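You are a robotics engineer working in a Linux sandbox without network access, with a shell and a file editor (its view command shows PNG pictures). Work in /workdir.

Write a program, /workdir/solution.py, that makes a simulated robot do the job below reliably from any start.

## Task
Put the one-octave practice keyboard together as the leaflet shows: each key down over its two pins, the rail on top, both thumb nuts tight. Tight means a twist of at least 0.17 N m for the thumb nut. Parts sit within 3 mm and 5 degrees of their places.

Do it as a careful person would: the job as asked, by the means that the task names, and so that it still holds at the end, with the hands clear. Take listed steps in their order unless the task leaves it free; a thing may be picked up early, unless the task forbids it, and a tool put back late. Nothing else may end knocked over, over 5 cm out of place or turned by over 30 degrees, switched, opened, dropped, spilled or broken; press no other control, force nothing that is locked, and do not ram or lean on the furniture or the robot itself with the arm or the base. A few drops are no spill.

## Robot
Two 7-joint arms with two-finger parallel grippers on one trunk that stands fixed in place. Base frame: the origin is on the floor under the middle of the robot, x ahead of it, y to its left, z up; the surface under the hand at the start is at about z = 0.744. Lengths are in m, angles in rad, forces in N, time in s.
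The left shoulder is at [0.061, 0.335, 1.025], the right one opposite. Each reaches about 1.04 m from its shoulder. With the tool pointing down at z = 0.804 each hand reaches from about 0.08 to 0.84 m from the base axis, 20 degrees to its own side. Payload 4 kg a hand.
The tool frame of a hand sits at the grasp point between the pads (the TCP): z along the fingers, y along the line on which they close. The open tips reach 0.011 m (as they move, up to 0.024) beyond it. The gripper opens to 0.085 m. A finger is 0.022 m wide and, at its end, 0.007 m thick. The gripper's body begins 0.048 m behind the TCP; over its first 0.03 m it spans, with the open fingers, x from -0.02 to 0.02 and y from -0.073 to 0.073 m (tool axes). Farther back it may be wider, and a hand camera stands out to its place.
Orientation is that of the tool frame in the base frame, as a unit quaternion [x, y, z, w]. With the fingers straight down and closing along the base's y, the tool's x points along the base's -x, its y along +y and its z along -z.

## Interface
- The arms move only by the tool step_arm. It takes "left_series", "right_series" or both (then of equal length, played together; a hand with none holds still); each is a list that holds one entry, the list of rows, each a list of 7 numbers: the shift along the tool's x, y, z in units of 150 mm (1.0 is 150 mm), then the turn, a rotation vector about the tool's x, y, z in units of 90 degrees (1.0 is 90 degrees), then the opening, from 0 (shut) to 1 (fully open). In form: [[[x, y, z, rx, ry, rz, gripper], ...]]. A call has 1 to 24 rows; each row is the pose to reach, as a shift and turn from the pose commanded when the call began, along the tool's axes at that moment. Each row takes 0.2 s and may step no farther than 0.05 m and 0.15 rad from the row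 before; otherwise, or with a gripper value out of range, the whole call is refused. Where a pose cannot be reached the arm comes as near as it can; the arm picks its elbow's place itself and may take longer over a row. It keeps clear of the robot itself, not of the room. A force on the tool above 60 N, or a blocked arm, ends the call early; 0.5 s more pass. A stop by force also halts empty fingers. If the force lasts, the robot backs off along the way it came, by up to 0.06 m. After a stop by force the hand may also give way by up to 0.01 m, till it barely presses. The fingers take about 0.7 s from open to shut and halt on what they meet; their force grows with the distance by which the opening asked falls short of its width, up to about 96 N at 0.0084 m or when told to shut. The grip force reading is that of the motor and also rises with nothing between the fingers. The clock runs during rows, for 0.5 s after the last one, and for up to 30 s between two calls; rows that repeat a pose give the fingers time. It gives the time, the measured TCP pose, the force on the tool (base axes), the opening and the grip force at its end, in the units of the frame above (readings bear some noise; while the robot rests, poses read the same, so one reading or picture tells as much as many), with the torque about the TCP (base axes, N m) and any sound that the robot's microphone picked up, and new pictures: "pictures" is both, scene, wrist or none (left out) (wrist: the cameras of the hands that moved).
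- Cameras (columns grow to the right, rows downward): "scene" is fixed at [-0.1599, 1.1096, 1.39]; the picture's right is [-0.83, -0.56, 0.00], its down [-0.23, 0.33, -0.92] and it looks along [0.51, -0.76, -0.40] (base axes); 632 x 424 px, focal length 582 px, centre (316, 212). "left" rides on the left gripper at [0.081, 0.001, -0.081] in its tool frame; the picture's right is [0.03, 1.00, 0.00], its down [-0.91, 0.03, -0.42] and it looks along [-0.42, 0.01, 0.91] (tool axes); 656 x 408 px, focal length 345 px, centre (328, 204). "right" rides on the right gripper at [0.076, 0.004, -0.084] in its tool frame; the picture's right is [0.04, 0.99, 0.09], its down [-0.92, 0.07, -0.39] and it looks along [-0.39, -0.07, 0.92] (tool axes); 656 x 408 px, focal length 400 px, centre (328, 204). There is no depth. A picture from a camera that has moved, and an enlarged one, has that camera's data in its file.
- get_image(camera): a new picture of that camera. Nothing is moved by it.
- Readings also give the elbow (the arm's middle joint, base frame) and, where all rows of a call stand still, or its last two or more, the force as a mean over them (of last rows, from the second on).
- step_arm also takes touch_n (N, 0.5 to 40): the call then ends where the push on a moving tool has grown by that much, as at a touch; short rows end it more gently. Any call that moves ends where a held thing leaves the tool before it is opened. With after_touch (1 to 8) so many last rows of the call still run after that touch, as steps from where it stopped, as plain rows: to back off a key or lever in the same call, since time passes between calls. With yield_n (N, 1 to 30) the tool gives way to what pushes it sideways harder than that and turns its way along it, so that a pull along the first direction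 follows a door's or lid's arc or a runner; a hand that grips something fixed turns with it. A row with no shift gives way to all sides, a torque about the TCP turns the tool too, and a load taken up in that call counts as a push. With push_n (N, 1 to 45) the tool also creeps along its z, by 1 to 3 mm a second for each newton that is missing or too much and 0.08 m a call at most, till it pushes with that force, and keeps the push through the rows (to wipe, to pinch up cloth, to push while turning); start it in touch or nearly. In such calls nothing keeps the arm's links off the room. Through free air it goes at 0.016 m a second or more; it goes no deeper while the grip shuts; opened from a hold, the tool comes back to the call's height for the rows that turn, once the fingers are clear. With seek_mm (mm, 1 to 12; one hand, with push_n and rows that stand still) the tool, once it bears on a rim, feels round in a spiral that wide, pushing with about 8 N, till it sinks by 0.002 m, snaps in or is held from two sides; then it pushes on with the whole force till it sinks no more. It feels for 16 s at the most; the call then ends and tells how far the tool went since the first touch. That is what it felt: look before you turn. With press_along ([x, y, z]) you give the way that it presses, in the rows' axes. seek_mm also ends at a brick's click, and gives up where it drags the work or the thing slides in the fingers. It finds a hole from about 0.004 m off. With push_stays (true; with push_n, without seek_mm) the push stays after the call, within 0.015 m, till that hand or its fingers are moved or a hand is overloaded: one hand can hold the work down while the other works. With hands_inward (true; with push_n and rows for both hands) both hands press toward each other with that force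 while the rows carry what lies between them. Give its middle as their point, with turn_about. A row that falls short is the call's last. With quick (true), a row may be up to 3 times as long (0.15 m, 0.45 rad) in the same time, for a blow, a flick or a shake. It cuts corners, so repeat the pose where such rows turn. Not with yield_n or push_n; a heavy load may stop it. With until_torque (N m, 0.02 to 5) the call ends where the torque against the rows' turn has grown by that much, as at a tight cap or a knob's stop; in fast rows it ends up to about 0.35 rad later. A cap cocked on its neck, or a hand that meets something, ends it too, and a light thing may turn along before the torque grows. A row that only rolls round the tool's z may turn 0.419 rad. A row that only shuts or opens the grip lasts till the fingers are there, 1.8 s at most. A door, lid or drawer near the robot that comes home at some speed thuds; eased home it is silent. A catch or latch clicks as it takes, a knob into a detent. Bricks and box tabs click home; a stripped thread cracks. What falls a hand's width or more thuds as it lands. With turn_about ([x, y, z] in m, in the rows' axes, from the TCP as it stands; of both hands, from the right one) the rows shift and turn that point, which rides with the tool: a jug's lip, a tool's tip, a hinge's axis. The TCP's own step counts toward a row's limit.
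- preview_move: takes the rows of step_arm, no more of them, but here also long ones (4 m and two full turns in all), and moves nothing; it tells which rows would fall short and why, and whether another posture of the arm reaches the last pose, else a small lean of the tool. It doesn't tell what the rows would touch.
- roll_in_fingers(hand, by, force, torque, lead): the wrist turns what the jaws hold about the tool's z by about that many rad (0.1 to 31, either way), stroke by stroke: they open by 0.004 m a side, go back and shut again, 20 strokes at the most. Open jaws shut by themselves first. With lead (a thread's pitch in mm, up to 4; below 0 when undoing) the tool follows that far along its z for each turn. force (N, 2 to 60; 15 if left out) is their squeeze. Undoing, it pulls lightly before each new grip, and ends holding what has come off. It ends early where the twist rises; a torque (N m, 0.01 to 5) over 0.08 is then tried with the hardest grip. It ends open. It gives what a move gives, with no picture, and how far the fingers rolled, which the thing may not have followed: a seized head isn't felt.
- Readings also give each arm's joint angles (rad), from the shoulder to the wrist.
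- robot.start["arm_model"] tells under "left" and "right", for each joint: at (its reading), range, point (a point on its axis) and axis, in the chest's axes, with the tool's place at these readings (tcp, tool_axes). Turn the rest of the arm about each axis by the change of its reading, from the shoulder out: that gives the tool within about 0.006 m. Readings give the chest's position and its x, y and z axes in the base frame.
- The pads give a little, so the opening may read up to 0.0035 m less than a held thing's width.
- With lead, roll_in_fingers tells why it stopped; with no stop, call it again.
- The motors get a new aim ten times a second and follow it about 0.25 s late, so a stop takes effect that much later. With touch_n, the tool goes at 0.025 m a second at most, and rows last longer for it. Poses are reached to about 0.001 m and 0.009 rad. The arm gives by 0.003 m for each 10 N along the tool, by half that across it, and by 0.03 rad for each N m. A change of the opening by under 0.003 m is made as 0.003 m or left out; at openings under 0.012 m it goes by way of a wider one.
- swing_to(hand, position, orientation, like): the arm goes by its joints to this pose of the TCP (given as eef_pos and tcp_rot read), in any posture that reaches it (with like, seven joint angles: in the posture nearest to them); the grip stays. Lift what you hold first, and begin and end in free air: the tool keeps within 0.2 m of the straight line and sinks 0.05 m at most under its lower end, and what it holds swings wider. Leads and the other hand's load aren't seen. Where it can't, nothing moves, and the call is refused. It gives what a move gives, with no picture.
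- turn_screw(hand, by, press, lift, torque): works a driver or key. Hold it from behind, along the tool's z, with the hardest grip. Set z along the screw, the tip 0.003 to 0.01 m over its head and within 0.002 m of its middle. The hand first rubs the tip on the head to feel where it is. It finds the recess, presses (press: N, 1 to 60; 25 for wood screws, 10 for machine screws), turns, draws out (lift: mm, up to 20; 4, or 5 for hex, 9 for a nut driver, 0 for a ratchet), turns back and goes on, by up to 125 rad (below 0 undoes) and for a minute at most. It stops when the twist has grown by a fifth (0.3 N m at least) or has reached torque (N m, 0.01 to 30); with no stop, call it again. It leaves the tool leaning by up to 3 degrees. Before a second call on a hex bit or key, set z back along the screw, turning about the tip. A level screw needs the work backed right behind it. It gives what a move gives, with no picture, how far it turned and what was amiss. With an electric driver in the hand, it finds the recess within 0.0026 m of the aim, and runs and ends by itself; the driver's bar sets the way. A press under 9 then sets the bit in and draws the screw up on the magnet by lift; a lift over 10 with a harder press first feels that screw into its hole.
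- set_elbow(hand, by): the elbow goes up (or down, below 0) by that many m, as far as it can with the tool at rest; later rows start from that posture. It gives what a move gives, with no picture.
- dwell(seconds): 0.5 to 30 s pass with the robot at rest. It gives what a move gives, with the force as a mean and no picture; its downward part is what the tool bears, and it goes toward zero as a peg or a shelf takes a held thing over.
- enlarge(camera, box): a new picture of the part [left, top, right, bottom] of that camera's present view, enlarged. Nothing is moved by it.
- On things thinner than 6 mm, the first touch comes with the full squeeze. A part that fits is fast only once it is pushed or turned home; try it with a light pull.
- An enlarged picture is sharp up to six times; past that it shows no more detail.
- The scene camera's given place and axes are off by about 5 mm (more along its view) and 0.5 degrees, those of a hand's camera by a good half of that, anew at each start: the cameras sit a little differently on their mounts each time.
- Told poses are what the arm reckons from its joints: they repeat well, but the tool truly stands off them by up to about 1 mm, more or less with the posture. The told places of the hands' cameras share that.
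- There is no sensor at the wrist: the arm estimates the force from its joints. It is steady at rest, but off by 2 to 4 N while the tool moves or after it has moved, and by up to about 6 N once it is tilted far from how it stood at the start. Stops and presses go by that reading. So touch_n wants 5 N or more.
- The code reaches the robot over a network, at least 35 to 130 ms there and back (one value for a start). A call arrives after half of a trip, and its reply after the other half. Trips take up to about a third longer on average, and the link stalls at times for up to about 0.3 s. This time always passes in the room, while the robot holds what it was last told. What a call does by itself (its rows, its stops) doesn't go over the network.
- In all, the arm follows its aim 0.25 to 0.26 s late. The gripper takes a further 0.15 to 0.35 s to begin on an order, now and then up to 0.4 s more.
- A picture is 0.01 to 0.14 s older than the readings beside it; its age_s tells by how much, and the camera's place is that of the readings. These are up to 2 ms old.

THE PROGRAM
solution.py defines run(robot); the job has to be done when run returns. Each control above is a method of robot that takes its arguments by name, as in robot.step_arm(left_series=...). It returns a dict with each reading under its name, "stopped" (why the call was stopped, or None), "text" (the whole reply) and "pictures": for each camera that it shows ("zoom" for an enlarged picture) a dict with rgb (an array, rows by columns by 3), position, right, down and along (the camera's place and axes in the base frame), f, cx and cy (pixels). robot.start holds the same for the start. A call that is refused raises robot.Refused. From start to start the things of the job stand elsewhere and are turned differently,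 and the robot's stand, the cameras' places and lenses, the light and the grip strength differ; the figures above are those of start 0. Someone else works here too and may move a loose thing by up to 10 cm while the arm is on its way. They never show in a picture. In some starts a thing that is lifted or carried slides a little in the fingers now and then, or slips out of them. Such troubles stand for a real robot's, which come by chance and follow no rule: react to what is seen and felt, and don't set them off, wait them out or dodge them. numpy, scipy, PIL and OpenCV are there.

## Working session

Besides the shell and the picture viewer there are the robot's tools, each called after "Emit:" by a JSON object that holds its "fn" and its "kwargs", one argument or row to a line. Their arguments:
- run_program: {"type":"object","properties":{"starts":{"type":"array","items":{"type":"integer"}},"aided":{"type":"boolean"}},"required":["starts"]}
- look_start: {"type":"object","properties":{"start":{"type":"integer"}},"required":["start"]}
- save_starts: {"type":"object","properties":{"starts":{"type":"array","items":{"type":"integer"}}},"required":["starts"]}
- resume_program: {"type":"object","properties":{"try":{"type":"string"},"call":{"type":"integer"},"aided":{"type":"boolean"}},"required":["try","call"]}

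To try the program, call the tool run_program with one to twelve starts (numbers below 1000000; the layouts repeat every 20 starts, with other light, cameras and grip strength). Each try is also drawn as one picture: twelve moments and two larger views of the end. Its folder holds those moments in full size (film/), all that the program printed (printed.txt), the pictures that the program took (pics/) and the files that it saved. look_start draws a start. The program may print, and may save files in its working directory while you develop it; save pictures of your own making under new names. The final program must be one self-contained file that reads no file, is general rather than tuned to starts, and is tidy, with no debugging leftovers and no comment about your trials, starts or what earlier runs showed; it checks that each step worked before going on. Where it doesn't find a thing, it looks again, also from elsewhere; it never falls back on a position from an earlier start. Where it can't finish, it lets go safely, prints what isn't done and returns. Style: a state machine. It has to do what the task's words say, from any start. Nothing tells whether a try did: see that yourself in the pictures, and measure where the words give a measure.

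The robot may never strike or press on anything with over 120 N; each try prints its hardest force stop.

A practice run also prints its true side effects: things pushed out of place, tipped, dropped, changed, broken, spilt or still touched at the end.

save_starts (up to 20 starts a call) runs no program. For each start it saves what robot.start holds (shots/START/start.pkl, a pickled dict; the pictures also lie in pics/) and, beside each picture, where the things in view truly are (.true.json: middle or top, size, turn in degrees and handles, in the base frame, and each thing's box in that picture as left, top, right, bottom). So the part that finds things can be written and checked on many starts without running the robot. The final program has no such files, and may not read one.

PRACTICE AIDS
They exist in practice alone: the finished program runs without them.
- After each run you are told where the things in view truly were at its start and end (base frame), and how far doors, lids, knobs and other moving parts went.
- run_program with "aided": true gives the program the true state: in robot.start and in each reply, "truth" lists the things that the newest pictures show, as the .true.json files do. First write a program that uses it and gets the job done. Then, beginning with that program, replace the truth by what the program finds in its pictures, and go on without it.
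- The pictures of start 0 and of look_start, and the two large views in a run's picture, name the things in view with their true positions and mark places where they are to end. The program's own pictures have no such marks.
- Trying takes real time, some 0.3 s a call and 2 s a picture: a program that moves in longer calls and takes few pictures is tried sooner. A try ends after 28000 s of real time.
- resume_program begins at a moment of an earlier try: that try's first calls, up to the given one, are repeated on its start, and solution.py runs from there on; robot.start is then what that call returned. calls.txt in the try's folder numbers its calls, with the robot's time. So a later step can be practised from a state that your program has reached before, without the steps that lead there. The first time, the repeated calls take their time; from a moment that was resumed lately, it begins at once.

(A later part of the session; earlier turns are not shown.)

Emit:
{"fn": "run_program", "kwargs": {
  "starts": [0,1,2,3,4,5,6,7,8,9,10,11],
  "aided": true
}}

```text
start 0: the program ran to its end; ended at 108 s after 46 calls; force stops 0; side effects: none; picture: runs/008_start0/film.png
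truly, at the start (base frame, m): keyboard frame middle [0.524, 0.017, 0.779], turned -106.0 degrees; white key middle [0.582, 0.502, 0.756], turned -106.0 degrees; white key middle [0.555, 0.238, 0.771], turned -106.0 degrees; white key middle [0.543, 0.204, 0.771], turned 77.0 degrees; white key middle [0.573, 0.336, 0.771], turned -103.0 degrees; white key middle [0.574, 0.297, 0.771], turned 83.0 degrees; white key middle [0.576, 0.387, 0.771], turned 71.0 degrees; white key middle [0.538, 0.166, 0.771], turned -103.0 degrees; black key middle [0.45, -0.141, 0.766], turned -123.0 degrees; black key middle [0.556, -0.238, 0.769], turned 76.0 degrees; black key middle [0.468, -0.252, 0.772], turned 77.0 degrees; black key middle [0.463, -0.299, 0.772], turned 84.0 degrees; black key middle [0.449, -0.334, 0.772], turned -93.0 degrees; key rail middle [0.417, -0.372, 0.768], turned -13.0 degrees; thumb nut middle [0.582, -0.433, 0.751], turned 125.0 degrees; thumb nut middle [0.436, -0.473, 0.751], turned 134.0 degrees
truly, at the end (base frame, m): keyboard frame middle [0.524, 0.017, 0.779], turned -106.0 degrees; white key middle [0.582, 0.502, 0.756], turned -106.0 degrees; white key middle [0.555, 0.238, 0.771], turned -106.0 degrees; white key middle [0.543, 0.204, 0.771], turned 77.0 degrees; white key middle [0.573, 0.336, 0.771], turned -103.0 degrees; white key middle [0.574, 0.297, 0.771], turned 83.0 degrees; white key middle [0.576, 0.387, 0.771], turned 71.0 degrees; white key middle [0.538, 0.166, 0.771], turned -103.0 degrees; black key middle [0.45, -0.141, 0.766], turned -123.0 degrees; black key middle [0.556, -0.238, 0.769], turned 76.0 degrees; black key middle [0.468, -0.252, 0.772], turned 77.0 degrees; black key middle [0.463, -0.299, 0.772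], turned 84.0 degrees; black key middle [0.449, -0.334, 0.772], turned -93.0 degrees; key rail middle [0.417, -0.372, 0.768], turned -13.0 degrees; thumb nut middle [0.582, -0.433, 0.751], turned 125.0 degrees; thumb nut middle [0.436, -0.473, 0.751], turned 134.0 degrees

start 1: the program ran to its end; ended at 109 s after 46 calls; force stops 0; side effects: none; picture: runs/008_start1/film.png
truly, at the start (base frame, m): keyboard frame middle [0.529, 0.072, 0.782], turned -86.0 degrees; white key middle [0.486, 0.508, 0.774], turned -84.0 degrees; white key middle [0.504, 0.463, 0.774], turned 92.0 degrees; white key middle [0.495, 0.419, 0.774], turned -84.0 degrees; white key middle [0.531, 0.227, 0.774], turned -85.0 degrees; white key middle [0.502, 0.381, 0.774], turned 94.0 degrees; white key middle [0.508, 0.284, 0.774], turned -84.0 degrees; white key middle [0.515, 0.336, 0.774], turned 90.0 degrees; black key middle [0.578, -0.082, 0.774], turned 72.0 degrees; black key middle [0.547, -0.131, 0.775], turned 86.0 degrees; black key middle [0.547, -0.179, 0.775], turned 93.0 degrees; black key middle [0.549, -0.221, 0.775], turned 93.0 degrees; black key middle [0.552, -0.273, 0.775], turned -88.0 degrees; key rail middle [0.549, -0.328, 0.768], turned 16.0 degrees; thumb nut middle [0.648, -0.365, 0.761], turned 61.0 degrees; thumb nut middle [0.584, -0.401, 0.753], turned 165.0 degrees
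truly, at the end (base frame, m): keyboard frame middle [0.529, 0.072, 0.782], turned -86.0 degrees; white key middle [0.486, 0.508, 0.774], turned -84.0 degrees; white key middle [0.504, 0.463, 0.774], turned 92.0 degrees; white key middle [0.495, 0.419, 0.774], turned -84.0 degrees; white key middle [0.531, 0.227, 0.774], turned -85.0 degrees; white key middle [0.502, 0.381, 0.774], turned 94.0 degrees; white key middle [0.508, 0.284, 0.774], turned -84.0 degrees; white key middle [0.515, 0.336, 0.774], turned 90.0 degrees; black key middle [0.578, -0.082, 0.774], turned 72.0 degrees; black key middle [0.547, -0.131, 0.775], turned 86.0 degrees; black key middle [0.547, -0.179, 0.775], turned 93.0 degrees; black key middle [0.549, -0.221, 0.775], turned 93.0 degrees; black key middle [0.552, -0.273, 0.775], turned -88.0 degrees; key rail middle [0.549, -0.328, 0.768], turned 16.0 degrees; white key board middle [0.499, 0.374, 0.754], turned -84.0 degrees; orange t-shirt middle [0.658, -0.585, 0.781], its own corners (two of the hem, then the upper outer ends) [[0.613, -0.594, 0.749], [0.655, -0.597, 0.747], [0.71, -0.652, 0.747], [0.629, -0.485, 0.747]], the middle of its top edge [0.71, -0.566, 0.753], 20% lying open

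start 2: the program ran to its end; ended at 108 s after 46 calls; force stops 0; side effects: none; picture: runs/008_start2/film.png
truly, at the start (base frame, m): keyboard frame middle [0.521, 0.029, 0.781], turned -88.0 degrees; white key middle [0.554, 0.519, 0.758], turned 99.0 degrees; white key middle [0.433, 0.273, 0.774], turned 94.0 degrees; white key middle [0.477, 0.193, 0.774], turned -85.0 degrees; white key middle [0.467, 0.229, 0.774], turned -92.0 degrees; white key middle [0.466, 0.369, 0.774], turned -86.0 degrees; white key middle [0.466, 0.408, 0.774], turned -89.0 degrees; white key middle [0.467, 0.322, 0.774], turned -92.0 degrees; black key middle [0.465, -0.099, 0.754], turned 97.0 degrees; black key middle [0.503, -0.177, 0.775], turned 97.0 degrees; black key middle [0.519, -0.354, 0.775], turned -75.0 degrees; black key middle [0.509, -0.253, 0.775], turned -85.0 degrees; black key middle [0.517, -0.313, 0.775], turned 100.0 degrees; key rail middle [0.526, -0.208, 0.768], turned 9.0 degrees; thumb nut middle [0.377, -0.416, 0.761], turned 14.0 degrees; thumb nut middle [0.632, -0.385, 0.761], turned 160.0 degrees
truly, at the end (base frame, m): keyboard frame middle [0.521, 0.029, 0.781], turned -88.0 degrees; white key middle [0.554, 0.519, 0.758], turned 99.0 degrees; white key middle [0.433, 0.273, 0.774], turned 94.0 degrees; white key middle [0.477, 0.193, 0.774], turned -85.0 degrees; white key middle [0.467, 0.229, 0.774], turned -92.0 degrees; white key middle [0.466, 0.369, 0.774], turned -86.0 degrees; white key middle [0.466, 0.408, 0.774], turned -89.0 degrees; white key middle [0.467, 0.322, 0.774], turned -92.0 degrees; black key middle [0.465, -0.099, 0.754], turned 97.0 degrees; black key middle [0.503, -0.177, 0.775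], turned 97.0 degrees; black key middle [0.519, -0.354, 0.775], turned -75.0 degrees; black key middle [0.509, -0.253, 0.775], turned -85.0 degrees; black key middle [0.517, -0.313, 0.775], turned 100.0 degrees; key rail middle [0.526, -0.208, 0.768], turned 9.0 degrees; thumb nut middle [0.377, -0.416, 0.761], turned 14.0 degrees; white key board middle [0.467, 0.319, 0.753], turned -89.0 degrees

start 3: the program ran to its end; ended at 112 s after 46 calls; force stops 0; side effects: none; picture: runs/008_start3/film.png
truly, at the start (base frame, m): keyboard frame middle [0.43, 0.097, 0.771], turned -94.0 degrees; white key middle [0.532, 0.56, 0.748], turned -94.0 degrees; white key middle [0.443, 0.44, 0.763], turned -89.0 degrees; white key middle [0.447, 0.241, 0.763], turned 97.0 degrees; white key middle [0.454, 0.289, 0.763], turned -90.0 degrees; white key middle [0.439, 0.482, 0.763], turned 95.0 degrees; white key middle [0.454, 0.376, 0.763], turned 90.0 degrees; white key middle [0.454, 0.332, 0.763], turned 90.0 degrees; black key middle [0.456, -0.087, 0.764], turned 95.0 degrees; black key middle [0.46, -0.129, 0.764], turned 95.0 degrees; black key middle [0.457, -0.257, 0.764], turned -80.0 degrees; black key middle [0.466, -0.212, 0.764], turned 95.0 degrees; black key middle [0.441, -0.313, 0.761], turned 112.0 degrees; key rail middle [0.369, -0.182, 0.759], turned 2.0 degrees; thumb nut middle [0.377, -0.391, 0.743], turned 78.0 degrees; thumb nut middle [0.539, -0.339, 0.75], turned -99.0 degrees
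truly, at the end (base frame, m): keyboard frame middle [0.43, 0.097, 0.771], turned -94.0 degrees; white key middle [0.532, 0.56, 0.748], turned -94.0 degrees; white key middle [0.443, 0.44, 0.763], turned -89.0 degrees; white key middle [0.447, 0.241, 0.763], turned 97.0 degrees; white key middle [0.454, 0.289, 0.763], turned -90.0 degrees; white key middle [0.439, 0.482, 0.763], turned 95.0 degrees; white key middle [0.454, 0.376, 0.763], turned 90.0 degrees; white key middle [0.454, 0.332, 0.763], turned 90.0 degrees; black key middle [0.456, -0.087, 0.764], turned 95.0 degrees; black key middle [0.46, -0.129, 0.764], turned 95.0 degrees; black key middle [0.457, -0.257, 0.764], turned -80.0 degrees; black key middle [0.466, -0.212, 0.764], turned 95.0 degrees; black key middle [0.441, -0.313, 0.761], turned 112.0 degrees; key rail middle [0.369, -0.182, 0.759], turned 2.0 degrees; thumb nut middle [0.377, -0.391, 0.743], turned 78.0 degrees; orange t-shirt middle [0.527, -0.594, 0.771], its own corners (two of the hem, then the upper outer ends) [[0.482, -0.598, 0.739], [0.522, -0.606, 0.737], [0.572, -0.667, 0.737], [0.51, -0.491, 0.737]], the middle of its top edge [0.581, -0.581, 0.742], 20% lying open

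start 4: the program ran to its end; ended at 105 s after 46 calls; force stops 0; side effects: none; picture: runs/008_start4/film.png
truly, at the start (base frame, m): keyboard frame middle [0.482, 0.016, 0.768], turned -96.0 degrees; white key middle [0.509, 0.274, 0.76], turned -97.0 degrees; white key middle [0.502, 0.446, 0.76], turned 87.0 degrees; white key middle [0.459, 0.152, 0.745], turned -96.0 degrees; white key middle [0.508, 0.358, 0.76], turned -96.0 degrees; white key middle [0.495, 0.227, 0.76], turned -96.0 degrees; white key middle [0.513, 0.401, 0.76], turned -96.0 degrees; white key middle [0.492, 0.323, 0.76], turned 84.0 degrees; black key middle [0.465, -0.361, 0.761], turned 100.0 degrees; black key middle [0.477, -0.181, 0.761], turned 91.0 degrees; black key middle [0.405, -0.23, 0.76], turned 89.0 degrees; black key middle [0.47, -0.267, 0.761], turned 85.0 degrees; black key middle [0.473, -0.32, 0.761], turned 92.0 degrees; key rail middle [0.409, -0.136, 0.755], turned -169.0 degrees; thumb nut middle [0.664, -0.364, 0.74], turned 77.0 degrees; thumb nut middle [0.57, -0.399, 0.747], turned 175.0 degrees
truly, at the end (base frame, m): keyboard frame middle [0.482, 0.016, 0.768], turned -96.0 degrees; white key middle [0.509, 0.274, 0.76], turned -97.0 degrees; white key middle [0.502, 0.446, 0.76], turned 87.0 degrees; white key middle [0.459, 0.152, 0.745], turned -96.0 degrees; white key middle [0.508, 0.358, 0.76], turned -96.0 degrees; white key middle [0.495, 0.227, 0.76], turned -96.0 degrees; white key middle [0.513, 0.401, 0.76], turned -96.0 degrees; white key middle [0.492, 0.323, 0.76], turned 84.0 degrees; black key middle [0.465, -0.361, 0.761], turned 100.0 degrees; black key middle [0.477, -0.181, 0.761], turned 91.0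 degrees; black key middle [0.405, -0.23, 0.76], turned 89.0 degrees; black key middle [0.47, -0.267, 0.761], turned 85.0 degrees; black key middle [0.473, -0.32, 0.761], turned 92.0 degrees; key rail middle [0.409, -0.136, 0.755], turned -169.0 degrees; thumb nut middle [0.664, -0.364, 0.74], turned 77.0 degrees; orange t-shirt middle [0.559, -0.651, 0.768], its own corners (two of the hem, then the upper outer ends) [[0.513, -0.654, 0.736], [0.553, -0.663, 0.734], [0.601, -0.725, 0.734], [0.544, -0.548, 0.734]], the middle of its top edge [0.613, -0.639, 0.739], 20% lying open

start 5: the program ran to its end; ended at 103 s after 43 calls; force stops 0; side effects: none; picture: runs/008_start5/film.png
truly, at the start (base frame, m): keyboard frame middle [0.478, 0.184, 0.771], turned -68.0 degrees; white key middle [0.315, 0.647, 0.748], turned -90.0 degrees; white key middle [0.42, 0.314, 0.758], turned -60.0 degrees; white key middle [0.426, 0.426, 0.763], turned 107.0 degrees; white key middle [0.399, 0.503, 0.763], turned -78.0 degrees; white key middle [0.427, 0.377, 0.763], turned -78.0 degrees; white key middle [0.39, 0.545, 0.763], turned -78.0 degrees; white key middle [0.413, 0.474, 0.763], turned 104.0 degrees; black key middle [0.471, 0.056, 0.742], turned 116.0 degrees; black key middle [0.542, 0.04, 0.764], turned 122.0 degrees; black key middle [0.53, -0.037, 0.764], turned 106.0 degrees; black key middle [0.546, -0.098, 0.764], turned 103.0 degrees; black key middle [0.546, -0.139, 0.764], turned 109.0 degrees; key rail middle [0.563, -0.189, 0.759], turned -152.0 degrees; thumb nut middle [0.677, -0.315, 0.743], turned -63.0 degrees; thumb nut middle [0.609, -0.273, 0.743], turned 131.0 degrees
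truly, at the end (base frame, m): keyboard frame middle [0.478, 0.184, 0.771], turned -68.0 degrees; white key middle [0.315, 0.647, 0.748], turned -90.0 degrees; white key middle [0.42, 0.314, 0.758], turned -60.0 degrees; white key middle [0.426, 0.426, 0.763], turned 107.0 degrees; white key middle [0.399, 0.503, 0.763], turned -78.0 degrees; white key middle [0.427, 0.377, 0.763], turned -78.0 degrees; white key middle [0.39, 0.545, 0.763], turned -78.0 degrees; white key middle [0.413, 0.474, 0.763], turned 104.0 degrees; black key middle [0.471, 0.056, 0.742], turned 116.0 degrees; black key middle [0.542, 0.04, 0.764], turned 122.0 degrees; black key middle [0.53, -0.037, 0.764], turned 106.0 degrees; black key middle [0.546, -0.098, 0.764], turned 103.0 degrees; black key middle [0.546, -0.139, 0.764], turned 109.0 degrees; key rail middle [0.563, -0.189, 0.759], turned -152.0 degrees; thumb nut middle [0.677, -0.315, 0.743], turned -63.0 degrees; white key board middle [0.409, 0.461, 0.744], turned -78.0 degrees
SHORT right [0.49  0.064 1.077] [ 0.002  0.    -0.005 -0.005  0.003 -0.007] []
SHORT right [0.529 0.264 1.015] [ 0.09  -0.187  0.004  0.53   0.215 -1.455] ['right hand out of reach, approached as far as the arm can: row 9 (row 9: joint 4 at its end (1 is at the shoulder); short by 0.012 m and 0.087 rad)']

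start 6: the program ran to its end; ended at 106 s after 45 calls; force stops 0; side effects: none; picture: runs/008_start6/film.png
truly, at the start (base frame, m): keyboard frame middle [0.465, 0.14, 0.771], turned -81.0 degrees; white key middle [0.373, 0.429, 0.763], turned 99.0 degrees; white key middle [0.357, 0.54, 0.763], turned 108.0 degrees; white key middle [0.392, 0.286, 0.763], turned -81.0 degrees; white key middle [0.378, 0.384, 0.763], turned -84.0 degrees; white key middle [0.356, 0.503, 0.763], turned 104.0 degrees; white key middle [0.368, 0.474, 0.763], turned 103.0 degrees; white key middle [0.384, 0.332, 0.763], turned -78.0 degrees; black key middle [0.487, -0.061, 0.764], turned -72.0 degrees; black key middle [0.473, -0.099, 0.764], turned 102.0 degrees; black key middle [0.488, -0.141, 0.764], turned 113.0 degrees; black key middle [0.517, -0.173, 0.764], turned 110.0 degrees; black key middle [0.525, -0.221, 0.764], turned 107.0 degrees; key rail middle [0.528, -0.266, 0.759], turned 18.0 degrees; thumb nut middle [0.693, -0.217, 0.743], turned -64.0 degrees; thumb nut middle [0.568, -0.338, 0.747], turned -162.0 degrees
truly, at the end (base frame, m): keyboard frame middle [0.465, 0.14, 0.771], turned -81.0 degrees; white key middle [0.373, 0.429, 0.763], turned 99.0 degrees; white key middle [0.357, 0.54, 0.763], turned 108.0 degrees; white key middle [0.392, 0.286, 0.763], turned -81.0 degrees; white key middle [0.378, 0.384, 0.763], turned -84.0 degrees; white key middle [0.356, 0.503, 0.763], turned 104.0 degrees; white key middle [0.368, 0.474, 0.763], turned 103.0 degrees; white key middle [0.384, 0.332, 0.763], turned -78.0 degrees; black key middle [0.487, -0.061, 0.764], turned -72.0 degrees; black key middle [0.473, -0.099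, 0.764], turned 102.0 degrees; black key middle [0.488, -0.141, 0.764], turned 113.0 degrees; black key middle [0.517, -0.173, 0.764], turned 110.0 degrees; black key middle [0.525, -0.221, 0.764], turned 107.0 degrees; key rail middle [0.528, -0.266, 0.759], turned 18.0 degrees; thumb nut middle [0.568, -0.338, 0.747], turned -162.0 degrees; white key board middle [0.371, 0.413, 0.744], turned -81.0 degrees

start 7: the program ran to its end; ended at 112 s after 46 calls; force stops 0; side effects: none; picture: runs/008_start7/film.png
truly, at the start (base frame, m): keyboard frame middle [0.531, 0.087, 0.769], turned -94.0 degrees; white key middle [0.587, 0.577, 0.746], turned 93.0 degrees; white key middle [0.552, 0.282, 0.761], turned -103.0 degrees; white key middle [0.564, 0.363, 0.761], turned 81.0 degrees; white key middle [0.58, 0.455, 0.761], turned 78.0 degrees; white key middle [0.557, 0.319, 0.761], turned -102.0 degrees; white key middle [0.543, 0.233, 0.761], turned 73.0 degrees; white key middle [0.571, 0.406, 0.761], turned 84.0 degrees; black key middle [0.508, -0.082, 0.762], turned -102.0 degrees; black key middle [0.502, -0.134, 0.762], turned 80.0 degrees; black key middle [0.475, -0.167, 0.762], turned 84.0 degrees; black key middle [0.468, -0.202, 0.762], turned 80.0 degrees; black key middle [0.443, -0.284, 0.762], turned 69.0 degrees; key rail middle [0.474, -0.246, 0.757], turned 168.0 degrees; thumb nut middle [0.431, -0.39, 0.741], turned -150.0 degrees; black key board middle [0.46, -0.203, 0.741], turned -102.0 degrees
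truly, at the end (base frame, m): keyboard frame middle [0.531, 0.087, 0.769], turned -94.0 degrees; white key middle [0.587, 0.577, 0.746], turned 93.0 degrees; white key middle [0.552, 0.282, 0.761], turned -103.0 degrees; white key middle [0.564, 0.363, 0.761], turned 81.0 degrees; white key middle [0.58, 0.455, 0.761], turned 78.0 degrees; white key middle [0.557, 0.319, 0.761], turned -102.0 degrees; white key middle [0.543, 0.233, 0.761], turned 73.0 degrees; white key middle [0.571, 0.406, 0.761], turned 84.0 degrees; black key middle [0.508, -0.082, 0.762], turned -102.0 degrees; black key middle [0.502, -0.134, 0.762], turned 80.0 degrees; black key middle [0.475, -0.167, 0.762], turned 84.0 degrees; black key middle [0.468, -0.202, 0.762], turned 80.0 degrees; black key middle [0.443, -0.284, 0.762], turned 69.0 degrees; key rail middle [0.474, -0.246, 0.757], turned 168.0 degrees; thumb nut middle [0.375, -0.45, 0.741], turned -3.0 degrees; thumb nut middle [0.431, -0.39, 0.741], turned -150.0 degrees

start 8: the program ran to its end; ended at 107 s after 46 calls; force stops 0; side effects: none; picture: runs/008_start8/film.png
truly, at the start (base frame, m): keyboard frame middle [0.523, 0.002, 0.773], turned -74.0 degrees; white key middle [0.481, 0.293, 0.765], turned 96.0 degrees; white key middle [0.452, 0.463, 0.765], turned -83.0 degrees; white key middle [0.466, 0.382, 0.765], turned 102.0 degrees; white key middle [0.502, 0.209, 0.765], turned -78.0 degrees; white key middle [0.477, 0.333, 0.765], turned -81.0 degrees; white key middle [0.506, 0.246, 0.765], turned -78.0 degrees; white key middle [0.468, 0.433, 0.765], turned -78.0 degrees; black key middle [0.605, -0.155, 0.766], turned -72.0 degrees; black key middle [0.598, -0.192, 0.766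], turned 105.0 degrees; black key middle [0.609, -0.234, 0.766], turned -73.0 degrees; black key middle [0.609, -0.283, 0.766], turned -82.0 degrees; black key middle [0.636, -0.329, 0.766], turned -84.0 degrees; key rail middle [0.61, -0.379, 0.761], turned -168.0 degrees; thumb nut middle [0.707, -0.467, 0.744], turned 29.0 degrees; thumb nut middle [0.636, -0.428, 0.752], turned 79.0 degrees
truly, at the end (base frame, m): keyboard frame middle [0.523, 0.002, 0.773], turned -74.0 degrees; white key middle [0.481, 0.293, 0.765], turned 96.0 degrees; white key middle [0.452, 0.463, 0.765], turned -83.0 degrees; white key middle [0.466, 0.382, 0.765], turned 102.0 degrees; white key middle [0.502, 0.209, 0.765], turned -78.0 degrees; white key middle [0.477, 0.333, 0.765], turned -81.0 degrees; white key middle [0.506, 0.246, 0.765], turned -78.0 degrees; white key middle [0.468, 0.433, 0.765], turned -78.0 degrees; white key board middle [0.476, 0.334, 0.745], turned -81.0 degrees; yellow napkin middle [0.603, 0.693, 0.752], its own corners [[0.481, 0.714, 0.741], [0.534, 0.636, 0.737], [0.678, 0.61, 0.74], [0.623, 0.756, 0.741]], 33% lying open

start 9: the program ran to its end; ended at 101 s after 44 calls; force stops 0; side effects: none; picture: runs/008_start9/film.png
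truly, at the start (base frame, m): keyboard frame middle [0.586, 0.049, 0.783], turned -74.0 degrees; white key middle [0.586, 0.223, 0.775], turned -67.0 degrees; white key middle [0.507, 0.387, 0.775], turned -67.0 degrees; white key middle [0.527, 0.355, 0.775], turned 114.0 degrees; white key middle [0.563, 0.258, 0.775], turned -75.0 degrees; white key middle [0.559, 0.301, 0.775], turned 102.0 degrees; white key middle [0.498, 0.43, 0.775], turned 108.0 degrees; white key middle [0.487, 0.479, 0.775], turned -72.0 degrees; black key middle [0.635, -0.322, 0.776], turned -85.0 degrees; black key middle [0.638, -0.155, 0.776], turned 102.0 degrees; black key middle [0.621, -0.205, 0.776], turned -91.0 degrees; black key middle [0.661, -0.243, 0.776], turned -84.0 degrees; black key middle [0.661, -0.282, 0.776], turned 94.0 degrees; key rail middle [0.589, -0.132, 0.771], turned -165.0 degrees; thumb nut middle [0.629, -0.477, 0.755], turned 169.0 degrees; thumb nut middle [0.724, -0.36, 0.762], turned -39.0 degrees
truly, at the end (base frame, m): keyboard frame middle [0.586, 0.049, 0.783], turned -74.0 degrees; white key middle [0.586, 0.223, 0.775], turned -67.0 degrees; white key middle [0.507, 0.387, 0.775], turned -67.0 degrees; white key middle [0.527, 0.355, 0.775], turned 114.0 degrees; white key middle [0.563, 0.258, 0.775], turned -75.0 degrees; white key middle [0.559, 0.301, 0.775], turned 102.0 degrees; white key middle [0.498, 0.43, 0.775], turned 108.0 degrees; white key middle [0.487, 0.479, 0.775], turned -72.0 degrees; black key middle [0.635, -0.322, 0.776], turned -85.0 degrees; black key middle [0.638, -0.155, 0.776], turned 102.0 degrees; black key middle [0.621, -0.205, 0.776], turned -91.0 degrees; black key middle [0.661, -0.243, 0.776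], turned -84.0 degrees; black key middle [0.661, -0.282, 0.776], turned 94.0 degrees; key rail middle [0.589, -0.132, 0.771], turned -165.0 degrees; white key board middle [0.533, 0.347, 0.755], turned -67.0 degrees
SHORT right [0.662 0.103 1.055] [ 0.051 -0.205 -0.012  0.657  0.126 -1.699] ['right hand out of reach, approached as far as the arm can: row 7 (row 7: joint 4 at its end (1 is at the shoulder); short by 0.012 m and 0.105 rad)']

start 10: the program ran to its end; ended at 108 s after 45 calls; force stops 0; side effects: none; picture: runs/008_start10/film.png
truly, at the start (base frame, m): keyboard frame middle [0.452, 0.147, 0.777], turned -84.0 degrees; white key middle [0.421, 0.588, 0.753], turned -84.0 degrees; white key middle [0.41, 0.412, 0.769], turned 98.0 degrees; white key middle [0.4, 0.283, 0.769], turned -84.0 degrees; white key middle [0.38, 0.469, 0.769], turned 96.0 degrees; white key middle [0.366, 0.52, 0.769], turned 108.0 degrees; white key middle [0.395, 0.332, 0.769], turned 96.0 degrees; white key middle [0.391, 0.371, 0.769], turned -84.0 degrees; black key middle [0.522, -0.04, 0.77], turned -84.0 degrees; black key middle [0.527, -0.252, 0.77], turned 93.0 degrees; black key middle [0.52, -0.115, 0.77], turned 94.0 degrees; black key middle [0.524, -0.181, 0.77], turned 94.0 degrees; black key middle [0.542, -0.221, 0.77], turned 93.0 degrees; key rail middle [0.502, -0.08, 0.765], turned -180.0 degrees; thumb nut middle [0.681, -0.17, 0.748], turned -100.0 degrees; thumb nut middle [0.615, -0.293, 0.756], turned -60.0 degrees
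truly, at the end (base frame, m): keyboard frame middle [0.452, 0.147, 0.777], turned -84.0 degrees; white key middle [0.421, 0.588, 0.753], turned -84.0 degrees; white key middle [0.41, 0.412, 0.769], turned 98.0 degrees; white key middle [0.4, 0.283, 0.769], turned -84.0 degrees; white key middle [0.38, 0.469, 0.769], turned 96.0 degrees; white key middle [0.366, 0.52, 0.769], turned 108.0 degrees; white key middle [0.395, 0.332, 0.769], turned 96.0 degrees; white key middle [0.391, 0.371, 0.769], turned -84.0 degrees; black key middle [0.522, -0.04, 0.77], turned -84.0 degrees; black key middle [0.527, -0.252, 0.77], turned 93.0 degrees; black key middle [0.52, -0.115, 0.77], turned 94.0 degrees; black key middle [0.524, -0.181, 0.77], turned 94.0 degrees; black key middle [0.542, -0.221, 0.77], turned 93.0 degrees; key rail middle [0.502, -0.08, 0.765], turned -180.0 degrees; white key board middle [0.386, 0.415, 0.749], turned -84.0 degrees; orange t-shirt middle [0.677, -0.52, 0.776], its own corners (two of the hem, then the upper outer ends) [[0.633, -0.534, 0.744], [0.674, -0.533, 0.742], [0.735, -0.583, 0.742], [0.64, -0.423, 0.742]], the middle of its top edge [0.727, -0.497, 0.748], 20% lying open

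start 11: the program ran to its end; ended at 110 s after 46 calls; force stops 0; side effects: none; picture: runs/008_start11/film.png
truly, at the start (base frame, m): keyboard frame middle [0.413, 0.108, 0.769], turned -87.0 degrees; white key middle [0.404, 0.487, 0.761], turned 96.0 degrees; white key middle [0.398, 0.35, 0.761], turned 93.0 degrees; white key middle [0.391, 0.526, 0.761], turned 96.0 degrees; white key middle [0.394, 0.314, 0.761], turned -87.0 degrees; white key middle [0.386, 0.426, 0.761], turned -86.0 degrees; white key middle [0.414, 0.388, 0.761], turned 96.0 degrees; white key middle [0.407, 0.255, 0.761], turned 91.0 degrees; black key middle [0.432, -0.073, 0.762], turned -87.0 degrees; black key middle [0.424, -0.116, 0.762], turned 93.0 degrees; black key middle [0.42, -0.16, 0.762], turned -90.0 degrees; black key middle [0.448, -0.191, 0.762], turned 92.0 degrees; black key middle [0.444, -0.233, 0.762], turned -93.0 degrees; key rail middle [0.412, -0.284, 0.757], turned 2.0 degrees; thumb nut middle [0.439, -0.434, 0.74], turned -56.0 degrees; thumb nut middle [0.528, -0.321, 0.747], turned 50.0 degrees
truly, at the end (base frame, m): keyboard frame middle [0.413, 0.108, 0.769], turned -87.0 degrees; white key middle [0.404, 0.487, 0.761], turned 96.0 degrees; white key middle [0.398, 0.35, 0.761], turned 93.0 degrees; white key middle [0.391, 0.526, 0.761], turned 96.0 degrees; white key middle [0.394, 0.314, 0.761], turned -87.0 degrees; white key middle [0.386, 0.426, 0.761], turned -86.0 degrees; white key middle [0.414, 0.388, 0.761], turned 96.0 degrees; white key middle [0.407, 0.255, 0.761], turned 91.0 degrees; black key middle [0.432, -0.073, 0.762], turned -87.0 degrees; black key middle [0.424, -0.116, 0.762], turned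 93.0 degrees; black key middle [0.42, -0.16, 0.762], turned -90.0 degrees; black key middle [0.448, -0.191, 0.762], turned 92.0 degrees; black key middle [0.444, -0.233, 0.762], turned -93.0 degrees; key rail middle [0.412, -0.284, 0.757], turned 2.0 degrees; thumb nut middle [0.439, -0.434, 0.74], turned -56.0 degrees; thumb nut middle [0.528, -0.321, 0.747], turned 50.0 degrees
```

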